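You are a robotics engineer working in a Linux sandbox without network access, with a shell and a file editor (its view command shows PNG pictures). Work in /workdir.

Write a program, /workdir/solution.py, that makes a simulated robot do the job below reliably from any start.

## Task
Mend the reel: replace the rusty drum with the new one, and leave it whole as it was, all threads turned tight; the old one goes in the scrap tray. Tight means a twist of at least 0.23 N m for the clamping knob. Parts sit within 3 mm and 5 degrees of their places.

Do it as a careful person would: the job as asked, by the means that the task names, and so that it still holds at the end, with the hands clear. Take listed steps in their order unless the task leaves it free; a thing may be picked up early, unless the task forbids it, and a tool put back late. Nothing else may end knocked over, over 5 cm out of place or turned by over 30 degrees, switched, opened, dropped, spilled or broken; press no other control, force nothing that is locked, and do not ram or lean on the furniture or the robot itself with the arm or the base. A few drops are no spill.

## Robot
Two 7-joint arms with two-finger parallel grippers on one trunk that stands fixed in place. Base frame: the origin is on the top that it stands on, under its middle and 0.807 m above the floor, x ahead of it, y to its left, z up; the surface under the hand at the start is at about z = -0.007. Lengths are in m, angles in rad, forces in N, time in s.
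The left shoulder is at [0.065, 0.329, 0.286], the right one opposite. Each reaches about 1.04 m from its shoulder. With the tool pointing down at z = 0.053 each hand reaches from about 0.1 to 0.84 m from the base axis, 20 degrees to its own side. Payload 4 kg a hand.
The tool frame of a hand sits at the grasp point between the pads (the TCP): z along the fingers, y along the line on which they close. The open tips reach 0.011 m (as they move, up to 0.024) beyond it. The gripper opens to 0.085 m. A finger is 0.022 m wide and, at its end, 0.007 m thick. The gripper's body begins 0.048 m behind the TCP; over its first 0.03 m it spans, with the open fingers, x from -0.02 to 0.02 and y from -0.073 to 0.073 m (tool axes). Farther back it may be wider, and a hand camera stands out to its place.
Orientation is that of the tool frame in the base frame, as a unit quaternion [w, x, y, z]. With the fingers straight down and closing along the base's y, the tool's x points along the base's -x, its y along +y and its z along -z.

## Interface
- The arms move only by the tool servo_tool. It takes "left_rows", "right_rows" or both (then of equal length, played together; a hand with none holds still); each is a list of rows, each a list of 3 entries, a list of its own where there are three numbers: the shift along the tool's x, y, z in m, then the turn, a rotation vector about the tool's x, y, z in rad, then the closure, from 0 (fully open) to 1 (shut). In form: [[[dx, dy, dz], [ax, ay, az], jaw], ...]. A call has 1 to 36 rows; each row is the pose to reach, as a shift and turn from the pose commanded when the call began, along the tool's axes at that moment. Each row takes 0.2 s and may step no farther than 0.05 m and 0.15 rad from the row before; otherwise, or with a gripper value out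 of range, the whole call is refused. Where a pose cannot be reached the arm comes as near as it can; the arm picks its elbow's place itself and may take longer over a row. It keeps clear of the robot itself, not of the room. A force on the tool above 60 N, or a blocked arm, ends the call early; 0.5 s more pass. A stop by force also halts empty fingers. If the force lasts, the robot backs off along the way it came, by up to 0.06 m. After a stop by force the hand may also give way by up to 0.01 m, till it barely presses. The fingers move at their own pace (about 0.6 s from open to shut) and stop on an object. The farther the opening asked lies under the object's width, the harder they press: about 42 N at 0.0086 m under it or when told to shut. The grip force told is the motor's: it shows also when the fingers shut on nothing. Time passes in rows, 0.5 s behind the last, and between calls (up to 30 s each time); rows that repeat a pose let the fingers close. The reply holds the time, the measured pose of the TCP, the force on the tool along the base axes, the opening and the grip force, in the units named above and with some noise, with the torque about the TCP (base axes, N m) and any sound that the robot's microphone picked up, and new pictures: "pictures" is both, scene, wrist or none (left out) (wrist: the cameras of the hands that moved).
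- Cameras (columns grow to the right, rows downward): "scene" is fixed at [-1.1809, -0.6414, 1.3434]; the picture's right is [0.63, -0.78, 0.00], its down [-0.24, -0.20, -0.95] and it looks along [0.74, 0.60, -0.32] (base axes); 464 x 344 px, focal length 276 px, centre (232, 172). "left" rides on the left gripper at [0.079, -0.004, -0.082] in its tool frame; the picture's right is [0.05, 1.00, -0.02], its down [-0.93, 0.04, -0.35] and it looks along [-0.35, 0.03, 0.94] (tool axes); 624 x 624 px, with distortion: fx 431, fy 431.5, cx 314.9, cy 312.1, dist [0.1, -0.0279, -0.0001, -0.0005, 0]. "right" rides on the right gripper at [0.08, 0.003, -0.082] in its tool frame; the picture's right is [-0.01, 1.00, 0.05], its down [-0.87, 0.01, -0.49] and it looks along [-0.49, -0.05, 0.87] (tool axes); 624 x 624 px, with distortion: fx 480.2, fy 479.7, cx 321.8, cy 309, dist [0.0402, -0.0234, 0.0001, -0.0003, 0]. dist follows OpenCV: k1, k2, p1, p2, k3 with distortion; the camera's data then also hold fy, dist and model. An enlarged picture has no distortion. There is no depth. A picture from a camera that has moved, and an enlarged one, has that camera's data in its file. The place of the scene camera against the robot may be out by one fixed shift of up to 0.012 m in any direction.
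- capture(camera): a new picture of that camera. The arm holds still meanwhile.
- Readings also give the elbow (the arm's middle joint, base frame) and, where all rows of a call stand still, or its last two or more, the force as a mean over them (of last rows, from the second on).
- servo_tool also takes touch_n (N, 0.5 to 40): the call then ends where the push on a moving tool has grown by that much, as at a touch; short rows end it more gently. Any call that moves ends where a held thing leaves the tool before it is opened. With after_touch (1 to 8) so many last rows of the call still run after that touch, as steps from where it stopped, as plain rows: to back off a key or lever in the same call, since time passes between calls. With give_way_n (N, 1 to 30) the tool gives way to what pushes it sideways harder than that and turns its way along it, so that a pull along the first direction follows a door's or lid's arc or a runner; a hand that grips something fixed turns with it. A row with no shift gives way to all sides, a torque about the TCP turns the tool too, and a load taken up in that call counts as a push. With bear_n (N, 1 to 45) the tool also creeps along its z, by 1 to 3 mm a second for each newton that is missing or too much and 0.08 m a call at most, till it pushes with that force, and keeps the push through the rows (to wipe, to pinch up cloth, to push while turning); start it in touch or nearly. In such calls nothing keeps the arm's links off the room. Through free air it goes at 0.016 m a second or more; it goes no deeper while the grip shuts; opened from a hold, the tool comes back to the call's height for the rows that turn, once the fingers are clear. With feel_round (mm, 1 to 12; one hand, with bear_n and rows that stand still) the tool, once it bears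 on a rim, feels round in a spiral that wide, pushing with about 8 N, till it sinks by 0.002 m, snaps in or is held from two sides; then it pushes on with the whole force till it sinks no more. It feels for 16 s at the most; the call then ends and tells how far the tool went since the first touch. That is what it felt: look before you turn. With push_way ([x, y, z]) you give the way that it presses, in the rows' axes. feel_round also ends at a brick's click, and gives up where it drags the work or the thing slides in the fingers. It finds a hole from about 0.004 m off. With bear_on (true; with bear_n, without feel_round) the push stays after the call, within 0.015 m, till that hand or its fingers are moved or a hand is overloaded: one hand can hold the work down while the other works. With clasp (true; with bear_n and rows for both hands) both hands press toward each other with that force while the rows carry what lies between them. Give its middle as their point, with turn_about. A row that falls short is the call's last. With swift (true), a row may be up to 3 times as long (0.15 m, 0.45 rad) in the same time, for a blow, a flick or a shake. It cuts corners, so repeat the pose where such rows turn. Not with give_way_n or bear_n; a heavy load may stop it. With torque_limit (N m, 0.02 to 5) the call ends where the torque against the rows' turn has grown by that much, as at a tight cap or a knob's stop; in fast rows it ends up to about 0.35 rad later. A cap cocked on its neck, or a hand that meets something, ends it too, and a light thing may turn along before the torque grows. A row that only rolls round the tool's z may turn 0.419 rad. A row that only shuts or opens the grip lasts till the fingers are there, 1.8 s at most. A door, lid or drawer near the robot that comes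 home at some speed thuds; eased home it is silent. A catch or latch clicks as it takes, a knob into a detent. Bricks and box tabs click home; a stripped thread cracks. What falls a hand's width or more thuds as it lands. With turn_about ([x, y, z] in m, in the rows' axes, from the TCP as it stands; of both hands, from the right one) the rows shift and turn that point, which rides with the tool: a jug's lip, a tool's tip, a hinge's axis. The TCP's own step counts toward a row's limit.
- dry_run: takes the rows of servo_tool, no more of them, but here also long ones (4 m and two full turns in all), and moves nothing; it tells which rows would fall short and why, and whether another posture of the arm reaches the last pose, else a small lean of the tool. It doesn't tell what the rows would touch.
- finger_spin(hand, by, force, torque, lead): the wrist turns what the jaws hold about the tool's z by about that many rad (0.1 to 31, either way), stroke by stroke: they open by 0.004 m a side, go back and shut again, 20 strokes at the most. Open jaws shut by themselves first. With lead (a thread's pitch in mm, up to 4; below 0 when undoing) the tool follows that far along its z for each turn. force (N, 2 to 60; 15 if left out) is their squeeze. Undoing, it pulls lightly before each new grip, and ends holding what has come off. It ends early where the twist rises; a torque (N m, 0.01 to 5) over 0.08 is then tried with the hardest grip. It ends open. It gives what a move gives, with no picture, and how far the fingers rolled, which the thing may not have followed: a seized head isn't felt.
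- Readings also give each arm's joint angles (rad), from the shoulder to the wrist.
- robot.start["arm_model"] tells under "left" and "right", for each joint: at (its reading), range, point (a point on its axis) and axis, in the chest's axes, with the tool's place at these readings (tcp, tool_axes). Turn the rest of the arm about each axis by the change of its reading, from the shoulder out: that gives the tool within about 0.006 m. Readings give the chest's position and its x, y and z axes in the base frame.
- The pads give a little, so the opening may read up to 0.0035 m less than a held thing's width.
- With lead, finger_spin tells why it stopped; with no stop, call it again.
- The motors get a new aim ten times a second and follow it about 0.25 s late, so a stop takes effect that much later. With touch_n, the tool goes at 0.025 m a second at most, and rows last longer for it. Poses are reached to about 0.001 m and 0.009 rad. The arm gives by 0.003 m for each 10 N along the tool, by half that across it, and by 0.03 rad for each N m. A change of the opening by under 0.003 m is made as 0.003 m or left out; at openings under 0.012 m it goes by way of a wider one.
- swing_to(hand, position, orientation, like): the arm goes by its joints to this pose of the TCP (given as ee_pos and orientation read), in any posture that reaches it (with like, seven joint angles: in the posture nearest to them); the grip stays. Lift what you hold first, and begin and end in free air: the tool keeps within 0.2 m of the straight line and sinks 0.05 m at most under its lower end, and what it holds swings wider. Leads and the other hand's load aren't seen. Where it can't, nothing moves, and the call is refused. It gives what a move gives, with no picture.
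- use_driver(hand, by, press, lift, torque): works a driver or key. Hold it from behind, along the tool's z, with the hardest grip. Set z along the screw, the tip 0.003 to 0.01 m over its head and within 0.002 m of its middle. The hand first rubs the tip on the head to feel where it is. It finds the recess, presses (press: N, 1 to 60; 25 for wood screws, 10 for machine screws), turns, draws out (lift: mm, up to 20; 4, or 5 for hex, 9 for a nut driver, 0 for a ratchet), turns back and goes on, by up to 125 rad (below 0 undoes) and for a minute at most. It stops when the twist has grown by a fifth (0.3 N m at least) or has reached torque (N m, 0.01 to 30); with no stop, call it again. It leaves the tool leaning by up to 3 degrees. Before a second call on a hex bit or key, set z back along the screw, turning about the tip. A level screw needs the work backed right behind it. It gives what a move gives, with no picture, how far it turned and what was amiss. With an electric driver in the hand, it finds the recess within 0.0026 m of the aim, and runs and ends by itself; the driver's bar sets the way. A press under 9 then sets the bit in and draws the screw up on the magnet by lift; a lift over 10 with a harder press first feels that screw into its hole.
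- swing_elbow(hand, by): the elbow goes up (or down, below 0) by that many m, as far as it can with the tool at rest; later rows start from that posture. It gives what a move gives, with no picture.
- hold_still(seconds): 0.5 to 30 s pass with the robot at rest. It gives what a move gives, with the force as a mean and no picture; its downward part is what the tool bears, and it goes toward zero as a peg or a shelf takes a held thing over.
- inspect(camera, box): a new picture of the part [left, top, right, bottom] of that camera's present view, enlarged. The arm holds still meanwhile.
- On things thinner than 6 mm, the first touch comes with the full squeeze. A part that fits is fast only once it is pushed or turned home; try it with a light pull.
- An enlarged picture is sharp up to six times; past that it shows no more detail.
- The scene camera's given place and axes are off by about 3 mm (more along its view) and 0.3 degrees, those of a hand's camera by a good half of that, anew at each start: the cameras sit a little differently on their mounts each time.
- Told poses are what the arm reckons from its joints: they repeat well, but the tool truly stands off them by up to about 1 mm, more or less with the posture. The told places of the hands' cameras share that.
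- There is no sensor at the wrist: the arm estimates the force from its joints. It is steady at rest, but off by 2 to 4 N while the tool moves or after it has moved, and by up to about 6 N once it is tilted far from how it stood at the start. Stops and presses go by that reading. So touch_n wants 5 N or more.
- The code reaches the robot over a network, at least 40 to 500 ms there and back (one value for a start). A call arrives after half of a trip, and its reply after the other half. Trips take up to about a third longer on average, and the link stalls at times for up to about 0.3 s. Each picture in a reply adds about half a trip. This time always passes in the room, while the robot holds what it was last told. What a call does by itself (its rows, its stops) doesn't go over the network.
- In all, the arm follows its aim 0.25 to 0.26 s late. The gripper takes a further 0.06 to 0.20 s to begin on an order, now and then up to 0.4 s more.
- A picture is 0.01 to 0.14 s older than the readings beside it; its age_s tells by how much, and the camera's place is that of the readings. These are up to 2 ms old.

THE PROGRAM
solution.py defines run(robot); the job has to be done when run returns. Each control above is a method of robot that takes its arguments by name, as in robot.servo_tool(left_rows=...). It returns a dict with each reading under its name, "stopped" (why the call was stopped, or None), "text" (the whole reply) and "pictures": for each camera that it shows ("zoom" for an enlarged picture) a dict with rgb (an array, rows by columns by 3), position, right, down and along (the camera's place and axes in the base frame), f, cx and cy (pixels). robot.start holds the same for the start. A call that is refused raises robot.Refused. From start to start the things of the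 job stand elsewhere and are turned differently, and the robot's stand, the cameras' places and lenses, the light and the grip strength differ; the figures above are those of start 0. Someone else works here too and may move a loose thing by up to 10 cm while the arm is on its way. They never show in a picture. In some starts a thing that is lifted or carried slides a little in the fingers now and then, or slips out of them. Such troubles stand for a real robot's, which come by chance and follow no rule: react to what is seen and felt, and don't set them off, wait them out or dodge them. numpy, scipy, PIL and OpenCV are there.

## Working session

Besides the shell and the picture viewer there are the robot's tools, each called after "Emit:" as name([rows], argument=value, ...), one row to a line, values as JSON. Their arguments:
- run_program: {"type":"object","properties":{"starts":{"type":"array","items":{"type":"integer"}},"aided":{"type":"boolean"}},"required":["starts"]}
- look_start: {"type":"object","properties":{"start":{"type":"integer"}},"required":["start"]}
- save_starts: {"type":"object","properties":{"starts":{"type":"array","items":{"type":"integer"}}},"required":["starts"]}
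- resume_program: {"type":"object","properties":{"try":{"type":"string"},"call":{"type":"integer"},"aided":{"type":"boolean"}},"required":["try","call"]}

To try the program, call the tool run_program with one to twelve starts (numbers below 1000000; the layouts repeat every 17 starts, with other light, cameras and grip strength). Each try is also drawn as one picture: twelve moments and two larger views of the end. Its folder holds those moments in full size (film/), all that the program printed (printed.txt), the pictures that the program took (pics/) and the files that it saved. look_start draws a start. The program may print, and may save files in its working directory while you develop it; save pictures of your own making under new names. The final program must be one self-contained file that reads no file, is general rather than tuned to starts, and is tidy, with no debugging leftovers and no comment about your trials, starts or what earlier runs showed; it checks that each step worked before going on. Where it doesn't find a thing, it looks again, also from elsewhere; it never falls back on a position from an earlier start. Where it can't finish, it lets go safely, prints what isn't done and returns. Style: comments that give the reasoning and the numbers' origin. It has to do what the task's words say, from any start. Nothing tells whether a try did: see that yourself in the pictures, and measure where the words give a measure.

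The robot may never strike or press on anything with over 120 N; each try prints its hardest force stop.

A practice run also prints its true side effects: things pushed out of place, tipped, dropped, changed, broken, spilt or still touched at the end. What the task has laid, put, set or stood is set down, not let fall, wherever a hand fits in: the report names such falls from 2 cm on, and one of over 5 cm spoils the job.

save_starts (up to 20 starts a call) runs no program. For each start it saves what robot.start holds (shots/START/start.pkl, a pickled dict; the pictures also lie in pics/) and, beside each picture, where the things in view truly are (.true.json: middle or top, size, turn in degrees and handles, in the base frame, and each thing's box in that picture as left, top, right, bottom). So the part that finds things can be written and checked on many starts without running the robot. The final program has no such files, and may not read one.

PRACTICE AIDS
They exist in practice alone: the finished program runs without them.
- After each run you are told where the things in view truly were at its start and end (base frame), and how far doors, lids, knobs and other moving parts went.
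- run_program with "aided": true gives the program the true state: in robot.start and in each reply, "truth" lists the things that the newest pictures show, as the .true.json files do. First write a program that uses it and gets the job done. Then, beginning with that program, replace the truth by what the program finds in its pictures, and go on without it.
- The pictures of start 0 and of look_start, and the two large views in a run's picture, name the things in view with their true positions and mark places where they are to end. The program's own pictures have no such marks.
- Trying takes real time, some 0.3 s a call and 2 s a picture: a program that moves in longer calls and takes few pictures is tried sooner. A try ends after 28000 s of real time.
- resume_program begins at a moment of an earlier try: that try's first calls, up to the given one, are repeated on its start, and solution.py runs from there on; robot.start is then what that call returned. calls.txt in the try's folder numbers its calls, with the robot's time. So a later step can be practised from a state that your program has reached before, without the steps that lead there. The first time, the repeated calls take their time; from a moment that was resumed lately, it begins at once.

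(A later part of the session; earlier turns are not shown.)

View /tmp/m.png

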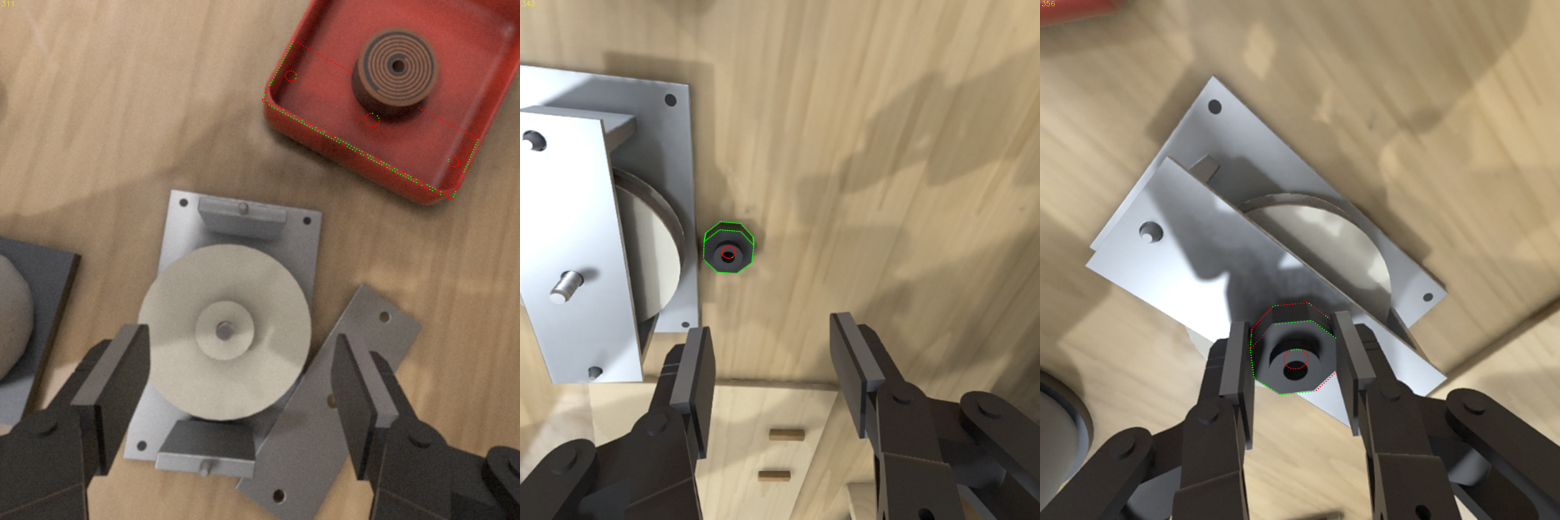

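```bash
cd /workdir/dev; ls; wc -l src/*.py; cat build.sh; cat src/a_head.py src/b_arm.py
```

```text
base.py
build.sh
c1.py
drop.py
drop2.py
e1.py
e10.py
e2.py
e3.py
e4.py
e5.py
e6.py
e7.py
e8.py
e9.py
e9h.py
ed.py
geo.py
hook.py
layouts.pkl
layouts.py
mont.py
par.sh
short.py
src
t.py
t_cal.py
t_cal2.py
t_drift.py
t_elbow.py
t_elmax.py
t_frame.py
t_knobz.py
t_lift.py
t_log.py
t_plan.py
t_rand.py
t_rows.py
t_show.py
t_survey.py
t_turn.py
util.py
vdev.py
why.py
x1.py
   77 src/a_head.py
  220 src/b_arm.py
  135 src/c_shapes.py
  221 src/d_view.py
  279 src/e_bench.py
  391 src/f_handle.py
  203 src/g_job.py
 1526 total
#!/bin/bash
cd /workdir/dev; if [ "$1" = final ]; then cat src/*.py > ../solution.py; else cat src/*.py $@ hook.py > ../solution.py; fi; python3 -m py_compile ../solution.py && wc -l ../solution.py
"""Replace the rusty spring drum of a strap reel with the new one.

The reel is a frame with an upright axle that carries, from below, the drum, the spool, the side
plate and the clamping knob. The program finds the things by fitting models of their edges to the
hand cameras' pictures. It undoes the knob, lays the parts on the bare bench, sets the rusty drum
in the tray, stacks the new drum and the other parts again and tightens the knob. Each part is
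looked at before it is gripped, in the fingers and after it is let go; one that has been moved or
has slipped is found again and gripped anew.

Lengths are in m, angles in rad and forces in N; places are in the robot's base frame.
"""
import collections
import contextlib
import functools
import itertools

import cv2
import numpy as np
from scipy.optimize import differential_evolution
from scipy.spatial import cKDTree
from scipy.spatial.transform import Rotation

UP = np.array([0.0, 0.0, 1.0])


class Trouble(Exception):
    """A step did not go as planned; a fresh look and another go may mend it."""


class Slipped(Trouble):
    """The held part has left the fingers."""


class Cramped(Trouble):
    """A part lies where the fingers have no room."""


class Askew(Trouble):
    """The held part has to be laid down and gripped anew."""


def wrap(angle, period=2 * np.pi):
    return (angle + period / 2) % period - period / 2


def bearing(vector):
    return np.arctan2(vector[1], vector[0])


def level(angle):
    """The level unit vector of this bearing."""
    return np.array([np.cos(angle), np.sin(angle), 0.0])


def turn(vector):
    return Rotation.from_rotvec(vector).as_matrix()


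def turn_vector(matrix):
    return Rotation.from_matrix(matrix).as_rotvec()


def turn_between(a, b):
    """The shortest rotation vector that takes unit vector a to unit vector b."""
    axis = np.cross(a, b)
    sine = np.linalg.norm(axis)
    return axis * np.arctan2(sine, a @ b) / max(sine, 1e-12)


def angle_about(axis, a, b):
    return np.arctan2(np.cross(a, b) @ axis, a @ b)


def facing(heading, tilt=0.0):
    """Tool axes: fingers down, camera toward heading, fingers then tipped that way by tilt."""
    return Rotation.from_euler("ZXY", [heading, np.pi, tilt]).as_matrix()


# ---------------------------------------------------------------- the arms

# Link lengths and the shoulder's place, as robot.start["arm_model"] gives them.
UPPER_ARM, FOREARM, HAND = 0.4208, 0.3144, 0.3095
SHOULDER = np.array([0.06, 0.33, 0.2857])
# The elbow's range lets the wrist be 0.244 to 0.735 m from the shoulder; these keep off the ends.
NEAREST, FARTHEST = 0.252, 0.728
# The last joint ends at 3.05 rad, and beyond 2.6 rad the arm makes way with its elbow.
MOST_ROLL = 2.55
# The wrist bends by 2.04 rad at most.
MOST_FLEX = 1.97
LINK_RADIUS = 0.05
# Along this x a hand passes both arms' feet and the mast, and stays short of the bench's back.
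LANE = 0.28
WIDEST = 0.085


def tip_reach(opening):
    """How far the fingertips stand beyond the TCP: they swing on links 57 mm long."""
    return np.sqrt(0.05705 ** 2 - (opening / 2 - 0.0051) ** 2) - 0.0325


def closure(opening):
    return float(np.clip(1 - opening / WIDEST, 0, 1))


def touch_pose(spot, away, lean, roll):
    """The tool's pose with shut fingers on a spot, the hand leaning toward the bearing away."""
    rot = turn(lean * np.cross(UP, level(away))) @ facing(away + roll)
    # It is the lowest corner of the fingertips, 22 by 14 mm together, that touches.
    return spot + rot @ (np.sign(rot[2]) * [0.011, 0.007, tip_reach(0)]), rot


class Arm:
    """One arm. Its moves are reckoned from the measured pose, which trims away what it was off."""

    def __init__(self, robot, hand):
        self.robot, self.hand = robot, hand
        self.side = 1 if hand == "left" else -1
        self.shoulder = SHOULDER * [1, self.side, 1]
        self.opening = WIDEST
        self.mount_error, self.bench_tint = np.zeros(6), np.zeros(3)
        self.note(robot.start)

    def note(self, reply):
        def read(name):
            return np.array(reply[f"{self.hand}_{name}"], float)

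        self.reply = reply
        self.pos, self.joints = read("ee_pos"), read("joint angles")
        self.rot = Rotation.from_quat(np.roll(read("orientation"), -1)).as_matrix()
        self.width, self.force = float(read("width")), read("force")

    def posture(self, pos, rot, swivel=0.0):
        """Joint angles and the elbow's place for a pose; swivel turns the elbow aside from its highest place."""
        wrist = pos - HAND * rot[:, 2] - self.shoulder
        out = level(bearing(wrist))
        bend = np.arccos(np.clip(
            (wrist @ wrist - UPPER_ARM ** 2 - FOREARM ** 2) / (2 * UPPER_ARM * FOREARM), -1, 1))
        pitch = np.arctan2(wrist @ out, wrist[2]) - np.arctan2(
            FOREARM * np.sin(bend), UPPER_ARM + FOREARM * np.cos(bend))
        aside = turn(swivel * wrist / np.linalg.norm(wrist))
        upper, forearm = (aside @ (np.sin(angle) * out + np.cos(angle) * UP) for angle in (pitch, pitch + bend))
        across = aside @ np.cross(UP, out)
        out = level(bearing(out) + wrap(bearing(upper) - bearing(out), np.pi))
        hinge = turn_between(forearm, rot[:, 2])
        # The forearm turns by up to 140 degrees to follow a lean; past that the wrist bends backward.
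        flex = np.linalg.norm(hinge) + 1e-9
        flex = np.copysign(flex, hinge @ across + 0.77 * flex)
        hinge /= flex
        joints = np.array([-bearing(out), np.arctan2(upper @ out, upper[2]),
                           angle_about(upper, np.cross(UP, out), across), bend, angle_about(forearm, across, hinge),
                           flex, angle_about(rot[:, 2], np.cross(rot[:, 2], hinge), rot[:, 0])])
        joints[::2] *= self.side
        return joints, self.shoulder + UPPER_ARM * upper

    def reach(self, pos, rot, swivel=0.0):
        """How well the arm reaches a pose: under 0 not at all, from 1 on with room to spare."""
        span = np.linalg.norm(pos - HAND * rot[:, 2] - self.shoulder)
        ease = min(span - NEAREST, FARTHEST - span) / 0.025
        if ease < 0:
            return ease
        joints = np.abs(self.posture(pos, rot, swivel)[0])
        return min(ease, (MOST_ROLL - joints[6]) / 0.4, (MOST_FLEX - joints[5]) / 0.15)

    def cloud(self, pos, rot, opening, swivel=0.0):
        """Points on the hand's edges, and the middles of balls of LINK_RADIUS from there to the shoulder."""
        joints = [pos - 0.19 * rot[:, 2], pos - HAND * rot[:, 2], self.posture(pos, rot, swivel)[1], self.shoulder]
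        return (pos + hand_shape(round(opening, 3)).points @ rot.T,
                np.concatenate([np.linspace(a, b, 9) for a, b in zip(joints, joints[1:])]))

    def send(self, rows, pictures="none", **options):
        """Play rows; tell whether the touch or twist asked for has ended them."""
        try:
            self.note(self.robot.servo_tool(**{self.hand + "_rows": rows}, pictures=pictures, **options))
        except self.robot.Refused as refusal:
            raise Trouble(f"a move was refused: {refusal}") from refusal
        stopped = self.reply["stopped"]
        if stopped and "left the tool" in stopped:
            raise Slipped("the part slipped out of the fingers")
        if stopped and (not options or "blocked" in stopped):
            raise Trouble(f"the {self.hand} arm was stopped: {stopped}")
        if "out of reach" in self.reply["text"]:
            raise Trouble(f"the {self.hand} arm fell short of its pose")
        return bool(stopped)

    def row(self, shift=(0, 0, 0), spin=(0, 0, 0)):
        """A row from a shift and a rotation vector in the base's axes."""
        return [(shift @ self.rot).tolist(), (spin @ self.rot).tolist(), closure(self.opening)]

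    def follow(self, poses, **options):
        for first in range(0, len(poses), 36):
            rows = [self.row(pos - self.pos, turn_vector(rot @ self.rot.T))
                    for pos, rot in poses[first:first + 36]]
            if self.send(rows, **options):
                return True
        return False

    def line(self, pos, rot=None, step=0.02, twist=0.12, **options):
        """Move straight, by step (m) and twist (rad) a row."""
        shift = pos - self.pos
        spin = np.zeros(3) if rot is None else turn_vector(rot @ self.rot.T)
        count = int(max(np.linalg.norm(shift) / step, np.linalg.norm(spin) / twist)) + 1
        return self.follow([(self.pos + shift * part, turn(spin * part) @ self.rot)
                            for part in np.arange(1, count + 1) / count], **options)

    def settle(self, pos, rot):
        """Go straight to a pose near by and trim away what the arm is off."""
        for _ in range(3):
            if np.abs((pos - self.pos) / [1, 1, 3]).max() < 0.00025 and np.abs(rot - self.rot).max() < 0.007:
                return
            self.line(pos, rot)

    def route(self, first, last):
        """The poses from one to another, along the lane and never through the end of the wrist's roll."""
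        def split(pos, rot):
            wrist = pos - HAND * rot[:, 2]
            lean = turn_between(-UP, rot[:, 2])
            roll = wrap(bearing(turn(-lean) @ rot[:, 0]) - bearing(wrist - self.shoulder))
            return np.array([wrist[0], wrist[1], pos[2], lean[0], lean[1], roll])

        start, end = split(*first), split(*last)
        last_joint = -self.side * self.joints[6]
        start[5] = last_joint + wrap(start[5] - last_joint)
        part = np.linspace(0, 1, 400)
        way = start + np.outer(part, end - start)
        length = abs(end[1] - start[1]) + 0.1 * abs(end[5] - start[5]) * (max(start[0], end[0]) > LANE)
        in_lane = np.minimum(1, np.minimum(part, 1 - part) * length / 0.1)
        way[:, 0] += in_lane * (LANE - way[:, 0])
        out = way[:, :2] - self.shoulder[:2]
        rots = (Rotation.from_rotvec(way[:, 3:6] * [1, 1, 0])
                * Rotation.from_rotvec(np.outer(way[:, 5] + bearing(out.T), UP))).as_matrix() @ facing(0)
        places = way[:, :3] + HAND * rots[:, :, 2] * [1, 1, 0]
        # Where the wrist would come too near to its shoulder, it goes over it.
        rise = np.sqrt(np.maximum(0, NEAREST ** 2 - (out ** 2).sum(1)))
        over = self.shoulder[2] + rise + HAND * rots[:, 2, 2]
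        places[:, 2] = np.where(rise > 0, np.maximum(places[:, 2], over), places[:, 2])
        swung = Rotation.from_matrix(rots[1:] @ rots[:-1].transpose(0, 2, 1)).magnitude()
        rows = np.cumsum(np.maximum(np.linalg.norm(np.diff(places, axis=0), axis=1) / 0.025, swung / 0.11))
        picked = np.flatnonzero(np.diff(rows.astype(int))) + 1
        return [(places[i], rots[i]) for i in picked] + [last]

    def travel(self, pos, rot):
        """Go to a pose in free air.

        Rows that carry the hand round its shoulder let the elbow drift out toward the shelves. So a
        folded arm first turns by its joints, and an elbow that has drifted all the same is raised again.
        """
        if self.folded:
            self.swing(*self.folded_toward(pos, rot))
        self.follow(self.route((self.pos, self.rot), (pos, rot)))
        if abs(self.joints[2]) > 0.25:
            self.swing(pos, rot)

    def fold(self):
        """Draw the hand in and up, and turn the arm away to its own side."""
        if not self.folded:
            self.follow(self.route((self.pos, self.rot), self.folded_toward(self.pos, self.rot)))
        if np.linalg.norm(self.pos - self.lookout()[0]) > 0.01:
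            self.swing(*self.lookout())

    def folded_toward(self, pos, rot):
        outward = self.side * bearing(pos - HAND * rot[:, 2] - self.shoulder)
        return self.lookout(np.clip(outward, -1.15, 1.15))

    @property
    def folded(self):
        return self.pos[2] > 0.29 and self.joints[1] < 0

    def swing(self, pos, rot, swivel=0.0):
        try:
            self.note(self.robot.swing_to(
                hand=self.hand, position=pos.tolist(), like=self.posture(pos, rot, swivel)[0].tolist(),
                orientation=np.roll(Rotation.from_matrix(rot).as_quat(), 1).tolist()))
        except self.robot.Refused:
            self.follow(self.route((self.pos, self.rot), (pos, rot)))

    def lookout(self, outward=1.15, tilt=0.3):
        """A pose 0.31 m up, swung outward by this angle; at a tilt of 0.3 the camera looks straight down."""
        rot = facing(self.side * outward, tilt)
        return self.shoulder + 0.17 * level(self.side * outward) + 0.32 * UP + HAND * rot[:, 2], rot

    def grip(self, opening):
        self.opening = opening
        self.send([self.row()] * 2)

    def look(self):
        self.send([self.row()], pictures="wrist")
        return View(self)

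    def feel(self, pos, step=0.002):
        """Move straight until something is in the way; 8 N is twice the force reading's own wander."""
        return self.line(pos, step=step, touch_n=8) or self.pos[2] - pos[2] > 0.002

    def press(self, force, shift=np.zeros(3), **options):
        """Bear down with this force, and go sideways by shift meanwhile."""
        self.send([self.row(shift * part) for part in np.arange(1, 9) / 8],
                  bear_n=force, push_way=(-UP @ self.rot).tolist(), **options)
```

```bash
cd /workdir/dev; cat src/c_shapes.py src/d_view.py
```

```text
# ---------------------------------------------------------------- shapes

def ring(radius, x=0.0, y=0.0, sides=None):
    """A regular outline whose sides touch the circle, the first one square to x."""
    sides = sides or int(np.clip(radius / 0.0003, 16, 72))
    angles = (np.arange(sides) + 0.5) * 2 * np.pi / sides
    return [x, y] + radius / np.cos(np.pi / sides) * np.stack([np.cos(angles), np.sin(angles)], 1)


def oblong(length, width, x=0.0, y=0.0):
    return [x, y] + np.array([[1, 1], [-1, 1], [-1, -1], [1, -1]]) * [length / 2, width / 2]


class Shape:
    """Upright convex solids (outline, bottom, top) and marks (outline, height) on their faces."""

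    def __init__(self, solids, marks=(), spacing=0.002):
        self.solids, self.marks, self.faces = solids, marks, []
        edges = []

        def edge(start, end, *sides):
            count = max(1, round(np.linalg.norm(end - start) / spacing))
            along = (end - start) / np.linalg.norm(end - start)
            edges.extend([start + (end - start) * (i + 0.5) / count, along, *(sides or (UP, -UP))]
                         for i in range(count))

        for outline, bottom, top in solids:
            sides = np.roll(outline, -1, 0) - outline
            normals = np.c_[sides[:, 1], -sides[:, 0], 0 * sides[:, 0]] / np.hypot(*sides.T)[:, None]
            self.faces.append((np.r_[normals, [UP, -UP]], np.r_[(normals[:, :2] * outline).sum(1), top, -bottom]))
            for i, corner in enumerate(outline):
                edge(np.r_[corner, bottom], np.r_[corner, top], normals[i - 1], normals[i])
        rims = [(outline, height) for outline, *heights in solids for height in heights]
        for outline, height in rims + list(marks):
            for start, end in zip(outline, np.roll(outline, -1, 0)):
                edge(np.r_[start, height], np.r_[end, height])
        self.points, self.tangents, self.one_side, self.other_side = np.array(edges).transpose(1, 0, 2)

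    def outlined(self, eye):
        """Which edge points draw a line: all rims, but upright edges only on the silhouette."""
        rays = eye - self.points
        return (rays * self.one_side).sum(1) * (rays * self.other_side).sum(1) < 0

    def hides(self, points, eye):
        """Which points have a solid between them and the eye, by clipping the rays face by face."""
        hidden = np.zeros(len(points), bool)
        for normals, offsets in self.faces:
            room = offsets - 0.0001 - points @ normals.T
            rate = (eye - points) @ normals.T + 1e-12
            enter = np.where(rate < 0, room / rate, 0).max(1)
            hidden |= np.maximum(enter, 0) < np.where(rate > 0, room / rate, 1).min(1)
        return hidden

    def distance(self, points, overhang=False):
        """About how far each point is from the solids; unless overhang, they reach to the ground."""
        last = None if overhang else -1
        return np.min([(points @ normals[:last].T - offsets[:last]).max(1) for normals, offsets in self.faces], 0)


class Body:
    """A shape with its pose and size; pos is the middle of its underside."""

    def __init__(self, shape, pos, rot, scale=1.0):
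        self.shape, self.pos, self.rot, self.scale = shape, np.array(pos, float), rot, scale
        self.match, self.evidence, self.mount_change = 0.0, 0.0, np.zeros(6)

    @property
    def yaw(self):
        return bearing(self.rot[:, 0])

    @property
    def tilt(self):
        return np.arccos(np.clip(self.rot[2, 2], -1, 1))

    def world(self, points):
        return self.pos + self.scale * np.asarray(points) @ self.rot.T

    def local(self, points):
        return (points - self.pos) @ self.rot / self.scale

    def carried(self, before, after):
        """This body where it ends if it rides along with another."""
        spin = after.rot @ before.rot.T
        return Body(self.shape, after.pos + spin @ (self.pos - before.pos), spin @ self.rot, self.scale)

    def changed(self, change):
        """This body shifted, turned and grown by seven numbers."""
        return Body(self.shape, self.pos + change[:3], turn(change[3:6]) @ self.rot, self.scale + change[6])


def joined(base, *others):
    """Upright bodies as one, in the axes of the first."""
    def placed(body, outline, *heights):
        points = base.local(body.world(np.c_[outline, np.zeros(len(outline))]))
        return points[:, :2], *(points[:, 2].mean() + heights)

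    return Body(Shape([placed(body, *solid) for body in (base, *others) for solid in body.shape.solids],
                      [placed(body, *mark) for body in (base, *others) for mark in body.shape.marks]),
                base.pos, base.rot, base.scale)


@functools.lru_cache(None)
def hand_shape(opening):
    """The gripper in tool axes: pads, the links behind them, the housing, and last the camera."""
    tip, half = tip_reach(opening), opening / 2
    solids = []
    for side in (1, -1):
        solids += [(oblong(0.023, 0.009, y=side * (half + 0.004)), tip - 0.02, tip),
                   (oblong(0.023, 0.016, y=side * (half + 0.0075)), tip - 0.042, tip - 0.02),
                   (oblong(0.038, 0.03, y=side * (half + 0.015)), -0.08, tip - 0.042)]
    solids += [(oblong(0.04, min(0.13, 0.095 + opening)), -0.1, tip - 0.062), (oblong(0.022, 0.126), -0.1, tip - 0.078),
               (oblong(0.076, 0.086), -0.2, -0.07), (oblong(0.07, 0.05, x=0.07), -0.125, -0.072)]
    return Shape(solids, spacing=0.012)


# The parts, measured by fitting these models to close pictures of a reel with a 162 mm frame.
# All parts of a reel are larger or smaller by one factor, which is measured on the spot.
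BASE_TOP, POST_TOP, AXLE_TOP, POST_X = 0.0035, 0.0518, 0.0694, 0.06125
KNOB_TOP, BOARD_TOP = 0.0172, 0.0075
FRAME = Shape(
    [(oblong(0.162, 0.0983), 0, BASE_TOP), (ring(0.00375), BASE_TOP, 0.0677)]
    + [(oblong(0.007, 0.0456, x), BASE_TOP, POST_TOP) for x in (-POST_X, POST_X)]
    + [(ring(0.0029, x), POST_TOP, 0.0547) for x in (-POST_X, POST_X)],
    [(ring(0.0028), AXLE_TOP)] + [(ring(0.0027, x, y), BASE_TOP) for x, y in oblong(0.1473, 0.0805)])
DRUM = Shape([(ring(0.0258), 0, 0.0155)], [(ring(0.0226), 0.0155), (ring(0.0043), 0.0155)])
SPOOL = Shape([(ring(0.045), 0.0191, 0.021), (ring(0.042), 0.0019, 0.0191), (ring(0.045), 0, 0.0019),
               (ring(0.0143), 0.021, 0.0325)], [(ring(0.0043), 0.0325)])
PLATE = Shape([(oblong(0.141, 0.0472), 0, 0.003)],
              [(ring(0.0047), 0.003), (ring(0.0036, -POST_X), 0.003), (ring(0.0036, POST_X), 0.003)])
KNOB = Shape([(ring(0.015, sides=8), 0.0057, 0.0172), (ring(0.008), 0, 0.0057)], [(ring(0.0041), 0.0172)], 0.001)
BOARD = Shape([(oblong(0.238, 0.2), 0, 0.0075)], spacing=0.004)
TRAY = Shape([(oblong(0.15, 0.13), 0, 0.003)] + [(oblong(0.006, 0.13, x=x), 0, 0.03) for x in (-0.072, 0.072)]
             + [(oblong(0.15, 0.006, y=y), 0, 0.03) for y in (-0.062, 0.062)], spacing=1)


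# ---------------------------------------------------------------- seeing

# Relative changes of red, green and blue as brightness and two tints. The tints count more:
# shadows and glare change the brightness, but only another material changes the tint much.
TINTS = np.array([[1 / 3, 1 / 3, 1 / 3], [1.2, -1.2, 0], [0.7, 0.7, -1.4]], np.float32).T


class View:
    """The picture that an arm's last reply holds, with the hand as it then stood."""

    def __init__(self, arm):
        self.arm = arm
        self.picture = arm.reply["pictures"][arm.hand]
        self.hand = Body(Shape(hand_shape(arm.width).solids[:-1], spacing=1), arm.pos, arm.rot)
        self.rgb = cv2.GaussianBlur(np.asarray(self.picture["rgb"], np.float32), (0, 0), 0.7)

    def camera(self, change=0):
        """The camera's place and axes, corrected for how it truly sits on its mount."""
        error = self.arm.mount_error + change
        axes = np.array([self.picture[name] for name in ("right", "down", "along")]).T
        return self.picture["position"] + self.hand.rot @ error[:3], turn(self.hand.rot @ error[3:]) @ axes

    def project(self, points, change=0):
        eye, axes = self.camera(change)
        seen = (points - eye) @ axes
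        x, y = np.clip(seen[:, :2] / np.maximum(seen[:, 2:], 1e-6), -1, 1).T
        k1, k2, p1, p2, k3 = self.picture.get("dist", np.zeros(5))
        square = x * x + y * y
        stretch = 1 + square * (k1 + square * (k2 + square * k3)) + 2 * (p1 * y + p2 * x)
        focal = self.picture["f"]
        return np.stack([(x * stretch + p2 * square) * focal + self.picture["cx"],
                         (y * stretch + p1 * square) * self.picture.get("fy", focal) + self.picture["cy"]], 1)

    def shows(self, points, bodies=()):
        """Which points lie in the picture and behind neither the hand nor one of these bodies."""
        pixels, eye = self.project(points), self.camera()[0]
        shown = ((pixels > 3) & (pixels < np.array(self.rgb.shape[1::-1]) - 4)).all(1)
        for body in (self.hand, *bodies):
            shown[shown] = ~body.shape.hides(body.local(points[shown]), body.local(eye))
        return shown

    def sample(self, pixels):
        return cv2.remap(self.rgb, pixels.astype(np.float32), None, cv2.INTER_CUBIC,
                         borderMode=cv2.BORDER_REPLICATE)

    def edges_near(self, body, others, reach, change=0):
        """Search the picture across each of the body's edge points in view, by reach pixels.

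        Gives the points, the edges' normals in the picture, and at each half pixel of the search
        how clear an edge is there (0 to 1) and how far off it lies exactly.
        """
        shape = body.shape
        drawn = shape.outlined(body.local(self.camera()[0]))
        drawn[drawn] = self.shows(body.world(shape.points[drawn]), (body, *others))
        points = shape.points[drawn]
        pixels = self.project(body.world(points), change)
        steps = np.arange(-reach - 1, reach + 1.1, 0.5)
        if not drawn.any():
            return points, pixels, *np.zeros((2, 0, len(steps) - 4))
        along = self.project(body.world(points + 1e-4 * shape.tangents[drawn]), change) - pixels
        along /= np.linalg.norm(along, axis=1, keepdims=True) + 1e-12
        normals = along[:, ::-1] * [1, -1]
        across = pixels[:, None] + steps[:, None] * normals[:, None]
        lines = [self.sample(across + aside * along[:, None]) for aside in (-1.5, 0, 1.5)]
        profile = sum(lines) / 3
        light = profile.mean(1, keepdims=True) + 25
        strength = np.linalg.norm((profile[:, 2:] - profile[:, :-2]) / light @ TINTS, axis=2)
        # An edge that crosses the model's at a slant is some other edge.
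        strength -= np.linalg.norm((lines[2] - lines[0])[:, 1:-1] / light @ TINTS, axis=2) / 3
        before, here, after = strength[:, :-2], strength[:, 1:-1], strength[:, 2:]
        # Wood grain and camera grain stay under about 3 % a pixel.
        clear = np.where((here >= before) & (here > after) & (here > 0), here ** 2 / (here ** 2 + 0.04 ** 2), 0)
        bend = np.minimum(before - 2 * here + after, -1e-6)
        return points, normals, clear, steps[2:-2] + np.clip(0.25 * (before - after) / bend, -0.25, 0.25)

    def from_above(self, grid, height, bodies=()):
        """The picture laid onto a level grid, as brightness and tints, and which cells it shows."""
        points = (grid + height * UP).reshape(-1, 3)
        colours = np.maximum(self.sample(self.project(points).reshape(*grid.shape[:2], 2)), 0)
        return np.log(colours + 8) @ TINTS, self.shows(points, bodies).reshape(grid.shape[:2])

    def tint_of(self, body, points, others=()):
        """Brightness and tints, less the bench's, of those of the body's points that are in view."""
        places = body.world(points)
        colours = np.maximum(self.sample(self.project(places)[None])[0], 0)
        return (np.log(colours + 8) @ TINTS - self.arm.bench_tint)[self.shows(places, (body, *others))]


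def fit(body, views, doubt, others=(), reaches=(20, 8, 3)):
    """Lay the body's edges on the pictures' edges.

    doubt says how far off each may be: shift (3), turn (3), size, and the shift (3) and turn (3)
    of the camera on its mount; what is zero or left out stays. The new body's match is the share
    of its edges in view that the pictures bear out, its evidence their number in a picture.
    """
    doubt = np.r_[doubt, np.zeros(13 - len(doubt))]
    free = np.diag(doubt)[doubt > 0]
    state = np.zeros(len(free))
    dice = np.random.default_rng(0)
    for reach in reaches:
        change = state @ free
        found = [view.edges_near(body.changed(change), others, reach, change[7:]) for view in views]
        clear, offsets = (np.concatenate([edges[i] for edges in found]) for i in (2, 3))
        if len(clear) < 20:
            return body.changed(np.zeros(7))

        def across(change):
            moved = body.changed(change)
            return np.concatenate([(view.project(moved.world(points), change[7:]) * normals).sum(1)
                                   for view, (points, normals, _, _) in zip(views, found)])

        slope = (np.stack([across(change + 0.001 * way) for way in free], 1) - across(change)[:, None]) / 0.001
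        each = np.arange(len(clear))
        # First a vote among many poses, as shadows and the drum's spiral would trap a plain descent.
        cells = np.arange(clear.shape[1])
        width = 1 + reach / 12
        votes = (clear[:, None] * np.exp(-((cells[:, None] - cells) / (2 * width)) ** 2)).max(2)
        votes[:, [0, -1]] = 0
        spread = np.minimum(1, 0.4 * reach / np.sqrt((slope ** 2).mean(0) + 1e-9))
        step = np.zeros(len(free))
        for share in (1, 0.6, 0.3):
            tries = step + np.r_[[0 * step], share * spread * dice.normal(size=(50 * reach, len(free)))]
            at = np.clip(np.rint(2 * (tries @ slope.T + reach)).astype(int), 0, cells[-1])
            step = tries[(votes[each, at].sum(1) - ((state + tries) ** 2).sum(1)).argmax()]
        # Then least squares. Neighbouring points err alike, so each counts as 1.5 pixels unsure.
        for _ in range(5):
            misses = (slope @ step)[:, None] - offsets
            weights = clear / (1 + (misses / width) ** 2) ** 2 / 1.5 ** 2
            best = each, weights.argmax(1)
            step = step - np.linalg.solve(slope.T @ (weights[best][:, None] * slope) + np.eye(len(free)),
                                          slope.T @ (weights[best] * misses[best]) + state + step)
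        state += step
    fitted = body.changed(state @ free)
    # Edges of both directions have to agree, or an oblong that has slid lengthwise would still pass.
    agree, ways = clear[best] * np.exp(-(misses[best] / 1.5) ** 2), slope[:, :2]
    fitted.match = np.sqrt(abs(np.linalg.det(agree * ways.T @ ways) / (np.linalg.det(ways.T @ ways) + 1e-9)))
    fitted.evidence, fitted.mount_change = agree.sum() / len(views), (state @ free)[7:]
    return fitted


CELL = 0.002


def level_grid(low, high):
    """Points CELL apart at height 0, from the corner low to the corner high; x runs down the rows."""
    x, y = np.mgrid[low[0]:high[0]:CELL, low[1]:high[1]:CELL]
    return np.dstack([x, y, 0 * x])


def edge_field(views, grid, height, bodies=()):
    """The edges on a level grid, as the mean over the views.

    A gradient squared as a complex number keeps the edge's direction but not which side is lighter.
    """
    total, count = 0, 0
    for view in views:
        tints, shown = view.from_above(grid, height, bodies)
        shown = cv2.erode(shown.astype(np.uint8), np.ones((5, 5)))
        gradient = cv2.Sobel(tints, -1, 0, 1, scale=0.125) + 1j * cv2.Sobel(tints, -1, 1, 0, scale=0.125)
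        squared = (gradient ** 2).sum(2)
        total, count = total + shown * squared / (np.abs(squared) + 0.04 ** 2), count + shown
    return total / np.maximum(count, 1)


def tint_field(views, grid, height, test, bodies=()):
    """From 1 where all views see a tint that passes the test to -1 where none does; 0 if unseen."""
    total, count = 0, 0
    for view in views:
        tints, shown = view.from_above(grid, height, bodies)
        passed = test(cv2.blur(tints, (3, 3)) - view.arm.bench_tint)
        total, count = total + shown * np.where(passed, 1, -1), count + shown
    return total / np.maximum(count, 1)


def not_wood(tints):
    return np.hypot(tints[..., 1], tints[..., 2]) > 0.2


def red(tints):
    return tints[..., 1] > 0.45


def best_places(field, grid, points, weights, yaws, count=1):
    """Slide and turn weighted points over a field; gives (score, place, yaw) of the best fits."""
    half = int(np.linalg.norm(points, axis=1).max() / CELL) + 2
    planes = [cv2.GaussianBlur(part.astype(np.float32), (0, 0), 1) for part in (field.real, field.imag)]
    scores = []
    for yaw in yaws:
        cells = np.rint(points @ turn(yaw * UP).T / CELL).astype(int) + half
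        stencil = np.zeros((2 * half + 1,) * 2, np.complex64)
        np.add.at(stencil, (cells[:, 0], cells[:, 1]), weights * np.exp(2j * yaw * np.iscomplexobj(field)))
        scores.append(sum(cv2.filter2D(plane, -1, part / len(points), borderType=cv2.BORDER_CONSTANT)
                          for plane, part in zip(planes, (stencil.real, stencil.imag))))
    best, best_yaw = np.max(scores, 0), np.argmax(scores, 0)
    places = []
    for _ in range(count):
        cell = np.unravel_index(best.argmax(), best.shape)
        places.append((best[cell], grid[cell], yaws[best_yaw[cell]]))
        best[np.linalg.norm(grid - grid[cell], axis=2) < 0.02] = -np.inf
    return places


def candidates(shape, views, grid, height, scale, doubt, others=()):
    """Fits of a shape, from the places where the top of its first solid lies best on edges."""
    outline, _, top = shape.solids[0]
    rim = Shape([], [(outline * scale, 0)], spacing=CELL / 2)
    field = edge_field(views, grid, height + top * scale, others)
    yaws = np.radians(np.arange(0, 180, 2.5)) if len(outline) == 4 else [0.0]
    for _, place, yaw in best_places(field, grid, rim.points, -np.exp(2j * bearing(rim.tangents.T)), yaws, 4):
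        guess = Body(shape, place + height * UP, turn(yaw * UP), scale)
        # The two cameras disagree by some pixels, so only the one that sees more of it counts.
        shares = {view: view.shows(guess.world(shape.points[::5]), others).mean() for view in views}
        arm = max(views, key=lambda one: sum(shares[view] for view in views if view.arm is one.arm)).arm
        own = [view for view in views if view.arm is arm and shares[view] > 0.3]
        yield fit(guess, own, doubt, others, (16, 10, 4)) if own else guess


def best_match(bodies):
    return max(bodies, key=lambda body: body.match)
```

```bash
cd /workdir/dev; cat src/e_bench.py
```

```text
# ---------------------------------------------------------------- what stands where

# How a part is gripped: across what width, with the fingertips how high over its foot, best and at
# most, and from how many sides; and how high its foot is on the frame.
Kind = collections.namedtuple("Kind", "shape width tips highest sides seat")
ROUND = 24
# The knob's foot is at most about this high on the frame where it rests on the start of its thread.
THREAD_START = 0.063
PARTS = {"knob": Kind(KNOB, 0.03, 0.004, 0.01, 8, 0.0548),
         "plate": Kind(PLATE, 0.0472, -0.007, 0.0015, 2, 0.052),
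         "spool": Kind(SPOOL, 0.0286, 0.0228, 0.026, ROUND, 0.019),
         "rusty drum": Kind(DRUM, 0.0516, 0.0025, 0.007, ROUND, BASE_TOP),
         "new drum": Kind(DRUM, 0.0516, 0.0025, 0.007, ROUND, BASE_TOP)}
# The open jaws are this much wider than the part that they come for.
JAW_ROOM = 0.014
# From this height over the bench a hand's camera sees all of the reel, and a held part clears the axle.
HOVER = 0.13
# Right fits bear out half of the edges or more, chance fits on clutter about a third at most.
SEEN = 0.42
# The arms' feet and the mast between them.
FEET = Shape([(ring(0.055, 0.06, y, 12), -0.1, 0.35) for y in (-0.33, 0.33)]
             + [(ring(0.065, sides=12), -0.1, 1.0)], spacing=1)


class Bench:
    """What is known of the things on the bench, how to find them, and where a hand has room."""

    def __init__(self, robot):
        self.arms = [Arm(robot, "left"), Arm(robot, "right")]
        self.things = {}
        self.top, self.scale = -0.005, 1.0
        self.grid = level_grid((0.06, -0.7), (0.56, 0.72))
        self.taken = np.zeros(self.grid.shape[:2], bool)

    def bodies(self, *but):
        return [body for name, body in self.things.items() if name not in but]

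    def screens(self, *but):
        """The things that can hide a part; the tray is hollow and the riser is out of the way."""
        return self.bodies("tray", "riser", *but)

    def at_height(self, pos, height):
        return np.r_[pos[:2], self.top + height]

    def seat(self, name, height=None):
        """A part as it sits on the frame."""
        frame, kind = self.things["frame"], PARTS[name]
        return Body(kind.shape, frame.world((height or kind.seat) * UP), frame.rot, self.scale)

    def on_axle(self, name):
        x, y, z = self.things["frame"].local(self.things[name].pos)
        return np.hypot(x, y) < 0.003 and z < AXLE_TOP - 0.002

    def stack(self):
        return [name for name in PARTS if name in self.things and self.on_axle(name)]

    def reel(self):
        return joined(*(self.things[name] for name in ["frame", *self.stack()]))

    def note(self, name, body):
        """Remember where a thing is; the frame takes along what is on its axle."""
        for part in self.stack() if name == "frame" else ():
            self.things[part] = self.things[part].carried(self.things[name], body)
        self.things[name] = body

    # ---- finding

    def read_survey(self, views):
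        """Find everything in pictures from high up; tell whether all of it was there."""
        strip = (self.grid[..., 0] < 0.36) & (np.abs(self.grid[..., 1]) < 0.55)
        for arm in self.arms:
            seen = [view.from_above(self.grid, self.top) for view in views if view.arm is arm]
            arm.bench_tint = np.median(np.concatenate([tints[shown & strip] for tints, shown in seen]), 0)
        self.things = {"frame": Body(FRAME, np.zeros(3), np.eye(3), self.scale)}
        self.things.update({name: self.seat(name) for name in ("rusty drum", "spool", "plate", "knob")})
        reel = best_match(body for scale in (0.95, 0.98, 1.01, 1.04, 1.07) for body in candidates(
            self.reel().shape, views, self.grid, self.top, scale, [0.003, 0.003, 0.005, 0, 0, 0.03, 0.02]))
        if reel.match < SEEN:
            return False
        self.set_frame(reel)
        foreign = tint_field(views, self.grid, self.top, not_wood) >= 0
        self.taken = cv2.morphologyEx(foreign.astype(np.uint8), cv2.MORPH_OPEN, np.ones((5, 5))) > 0
        self.find_riser(views)
        return self.find_tray(views) and self.search("new drum", views) and self.find_board(views)

    def set_frame(self, frame):
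        """Take a closer measurement of the frame, and with it of the bench's height and the parts' size."""
        stack, growth = self.stack(), frame.scale / self.scale
        self.top, self.scale = frame.pos[2], frame.scale
        self.note("frame", Body(FRAME, frame.pos, frame.rot, frame.scale))
        for name, body in self.things.items():
            if name in stack:
                body.pos, body.scale = frame.pos + growth * (body.pos - frame.pos), self.scale
            elif name == "new drum":
                body.pos, body.rot, body.scale = self.at_height(body.pos, BOARD_TOP), np.eye(3), self.scale
            elif name not in PARTS:
                body.pos[2] = self.top

    def find_riser(self, views):
        """The row of tall things at the back, by the foot of the leaflet: paper behind wood.

        The leaflet is 0.42 m wide and stands 0.135 m up, 0.035 m behind its riser's front.
        """
        patch = level_grid((-0.025, -0.21), (0.026, 0.21)).reshape(-1, 3)
        back = level_grid((0.33, -0.55), (0.64, 0.55))
        paper = tint_field(views, back, self.top + 0.135, lambda tints: not_wood(tints) & (tints[..., 0] > -0.3))
        _, place, yaw = best_places(paper, back, patch, np.sign(patch[:, 0]), np.radians(range(-20, 21, 2)))[0]
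        steps = Shape([(oblong(0.4, 2, 0.165), 0, 0.137), (oblong(0.4, 2, 0.2), 0, 0.2),
                       (oblong(0.4, 2, 0.24), 0, 0.4)], spacing=1)
        self.things["riser"] = Body(steps, self.at_height(place, 0), turn(yaw * UP))

    def find_tray(self, views, share=0.55):
        """The tray is the one red patch of its size; at least this share of it has to be in view."""
        patch = level_grid((-0.075, -0.065), (0.076, 0.066)).reshape(-1, 3)
        field = tint_field(views, self.grid, self.top + 0.02, red, self.screens())
        score, place, yaw = best_places(field, self.grid, patch, 1, np.radians(range(0, 180, 6)))[0]
        if score > share:
            self.things["tray"] = Body(TRAY, self.at_height(place, 0), turn(yaw * UP))
        return score > share

    def find_board(self, views):
        drum = self.things["new drum"].pos
        board = best_match(candidates(BOARD, views, level_grid(drum - 0.3, drum + 0.3), self.top, self.scale,
                                      [0.003, 0.003, 0.003, 0, 0, 0.02, 0.01]))
        self.things["board"] = board
        return board.match > SEEN

    def is_it(self, name, body, views):
        """Whether a fit is the thing. Of the drums, only the new one has a rim bluer than the bench."""
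        if body.match < SEEN or body.shape not in (DRUM, KNOB):
            return body.match >= SEEN
        radius, height = (0.0242, 0.0155) if body.shape is DRUM else (0.01, 0.0172)
        skin = np.c_[ring(radius, sides=24), np.full(24, height)]
        tints = np.concatenate([view.tint_of(body, skin, self.screens(name)) for view in views])
        if not len(tints):
            return False
        light, _, yellow = np.median(tints, 0)
        return light < -0.25 if body.shape is KNOB else (yellow < -0.45) == (name == "new drum")

    def refit(self, name, views, slack=0.003):
        """Fit a thing near where it is thought to be, and note it if it is there.

        One picture tells height and tilt less well than the rest, so these change only where
        that clearly fits better.
        """
        if name == "tray":
            return self.find_tray(views, 0.25)
        body, others = self.things[name], self.screens(name)
        spin = 0 if body.shape in (DRUM, SPOOL) else 0.05
        yaws = (-0.3, -0.15, 0, 0.15, 0.3) if body.shape is KNOB else (0,)
        shift = [slack, slack, 0]
        if name in self.stack():
            shift = [0.0002, 0.0002, 0.002] if name == "knob" else [0.0007, 0.0007, 0.0005]
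        found = best_match(fit(body.changed(np.r_[0, 0, 0, yaw * UP, 0]), views, shift + [0, 0, spin], others)
                           for yaw in yaws)
        if body.shape is not FRAME:
            loose = best_match(fit(start, views, [slack, slack, slack, 0.06, 0.06, spin], others, reaches)
                               for start, reaches in ((body, (30, 16, 8, 3)), (found, (8, 5, 3))))
            if loose.match > found.match + 0.06:
                found = loose
        # Over the frame, which is of the same steel, the plate's edges are faint.
        there = found.match > (0.75 * SEEN if name == "plate" else SEEN)
        if there:
            self.note(name, found)
        return there

    def search(self, name, views):
        """Look all over the pictures for a thing, lying on the bench or on something."""
        if name == "tray":
            return self.find_tray(views)
        loose, riders = name in PARTS, () if name in PARTS else self.stack()
        shape = PARTS[name].shape if loose else self.reel().shape
        others, last = self.screens(name, *riders), self.things.get(name)
        doubt = [0.004, 0.004, 0.006 * loose, 0.08 * loose, 0.08 * loose, 0 if shape in (DRUM, SPOOL) else 0.1]
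        found = [body for height in ((0.004, 0.025, 0.05) if loose else (0,))
                 for body in candidates(shape, views, self.grid, self.top + height, self.scale, doubt, others)]
        if loose:
            # A part that slips over the axle falls back onto it.
            found += [fit(self.seat(name, height), views, [0.0007, 0.0007, *doubt[2:]], others)
                      for height in (None, THREAD_START)]
        found = [body for body in found if self.is_it(name, body, views)]
        if found:
            # A fit that lies mostly hidden can agree well by chance.
            body = max(found, key=lambda body: body.match ** 2 * body.evidence)
            if last and abs(wrap(body.yaw - last.yaw)) > np.pi / 2:
                body.rot = body.rot @ turn(np.pi * UP)
            body.shape = shape if loose else FRAME
            self.note(name, body)
        return bool(found)

    # ---- room for the hands

    def ease(self, arm, pos, rot, opening, but=(), swivel=0.0):
        """How easy a pose is: under 0 it is out of reach or hits something, at 1 there is room to spare."""
        ease = min(1, arm.reach(pos, rot, swivel))
        if ease < 0:
            return ease
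        hand, links = arm.cloud(pos, rot, opening, swivel)
        # Only the fingers have to come close to things; the rest keeps 5 mm more away.
        spare = np.where((hand - pos) @ rot[:, 2] < -0.025, 0.005, 0)
        # The wall shelves begin 0.52 m up, at least 0.375 m ahead and at most 0.11 m before the leaflet.
        shelf_edge = [max(0.375, self.things["riser"].pos[0] - 0.11), 0.52]
        gaps = [(hand[:, 2] - self.top + 0.01 - 4 * spare).min(), FEET.distance(hand).min() - 0.012,
                FEET.distance(links[:18]).min() - LINK_RADIUS - 0.012,
                (np.linalg.norm(np.maximum(shelf_edge - links[:, ::2], 0), axis=1).min() - LINK_RADIUS) / 3]
        for body in self.bodies(*but):
            gaps += [(body.shape.distance(body.local(hand)) - spare).min(),
                     body.shape.distance(body.local(links)).min() - LINK_RADIUS]
        return min(ease, min(gaps) / 0.008)

    def open_for(self, name):
        return PARTS[name].width * self.scale + JAW_ROOM

    def grip_pose(self, name, body, heading, tilt):
        """The tool's pose for a grip on a part; heading and tilt count in the part's own axes."""
        kind = PARTS[name]
        rot = body.rot @ facing(heading, tilt)
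        # The pads meet the part's axis 6 mm from their ends; tilted, their lower corners dip.
        middle = body.world((kind.tips + 0.006 + 0.011 * abs(np.sin(tilt))) * UP)
        return middle - (tip_reach(kind.width * self.scale) - 0.006) * rot[:, 2], rot

    def grip_ease(self, arm, name, pos, rot):
        """The ease of a grip, and of the place above it that the hand comes from."""
        opening, but = self.open_for(name), (name, "board")
        # The fingertips end just over whatever the part lies on, so they are tried a little higher.
        ease = self.ease(arm, pos + 0.005 * UP, rot, opening, but)
        if ease < 0:
            return ease
        return min(ease, arm.reach(pos, rot), self.ease(arm, self.at_height(pos, HOVER), rot, opening, but))

    def grips(self, arm, name, body, tilt):
        """(ease, heading) of the grips on a part with this tilt, the best first; less roll breaks ties."""
        rated = []
        for heading in np.arange(PARTS[name].sides) * 2 * np.pi / PARTS[name].sides:
            pose = self.grip_pose(name, body, heading, tilt)
            ease = self.grip_ease(arm, name, *pose)
            rated.append((ease * (1 - 0.02 * abs(arm.posture(*pose)[0][6])), heading))
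        return sorted(rated, reverse=True)

    def free_spot(self, name, users):
        """(ease, body): where a part can stand on the bare bench for each (arm, tilt) of users."""
        cells = (self.grid + self.top * UP).reshape(-1, 3)
        room = cv2.distanceTransform((~self.taken).astype(np.uint8), cv2.DIST_L2, 5) * CELL
        for body in [Body(FEET, np.zeros(3), np.eye(3)), *self.bodies(name)]:
            room = np.minimum(room, body.shape.distance(body.local(cells)).reshape(room.shape))
        # The knob is to carry the plate, which is hard to pick off a bare top, so it needs the plate's room.
        long = name == "plate" or name == "knob" and self.on_axle("plate") and self.on_axle("rusty drum")
        circles = [(-0.05, 0.034), (0, 0.04), (0.05, 0.034)] if long else [(0, 0.048 if name == "spool" else 0.04)]
        spots = self.grid[::4, ::4].reshape(-1, 3)
        # Best is near the reel, but out of the way of a hand on it, and away from the robot's feet.
        merit = (np.minimum(spots[:, 0] - 0.14, 0) / 0.1
                 - abs(np.linalg.norm(spots - self.things["frame"].pos, axis=1) - 0.15) / 0.6)
        for arm, tilt in users:
            out = np.linalg.norm((spots - arm.shoulder)[:, :2], axis=1)
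            inside = np.minimum(out - 0.25, 0.71 - out) + HAND * abs(np.sin(tilt)) / 2
            merit += np.where(inside > 0, np.minimum(inside / 0.06, 0.5), -np.inf)
        yaws = np.radians(np.arange(0, 180, 15)) if long else [0.0]
        margins = np.array([np.min([self.cell_of(room, spots + along * level(yaw)) - radius
                                    for along, radius in circles], 0) for yaw in yaws])
        merits = np.where(margins > 0.002, merit + np.minimum(margins / 0.025, 1), -np.inf)
        best = (-1, None)
        for _ in range(25):
            way, spot = np.unravel_index(merits.argmax(), merits.shape)
            if merits[way, spot] == -np.inf or best[0] > 0.5:
                break
            merits[:, np.linalg.norm(spots - spots[spot], axis=1) < 0.02] = -np.inf
            body = Body(PARTS[name].shape, self.at_height(spots[spot], 0), turn(yaws[way] * UP), self.scale)
            eases = [self.grips(arm, name, body, tilt)[0][0] for arm, tilt in users]
            if long and name == "knob":
                eases.append(self.grips(users[0][0], "plate", body.changed(np.r_[0.017 * UP, 0, 0, 0, 0]), 0)[0][0])
            if min(eases) > best[0]:
                best = (min(eases), body)
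        return best

    def cell_of(self, field, places):
        cells = np.rint((places - self.grid[0, 0])[:, :2] / CELL).astype(int)
        return field[tuple(np.clip(cells, 0, np.array(field.shape) - 1).T)]
```

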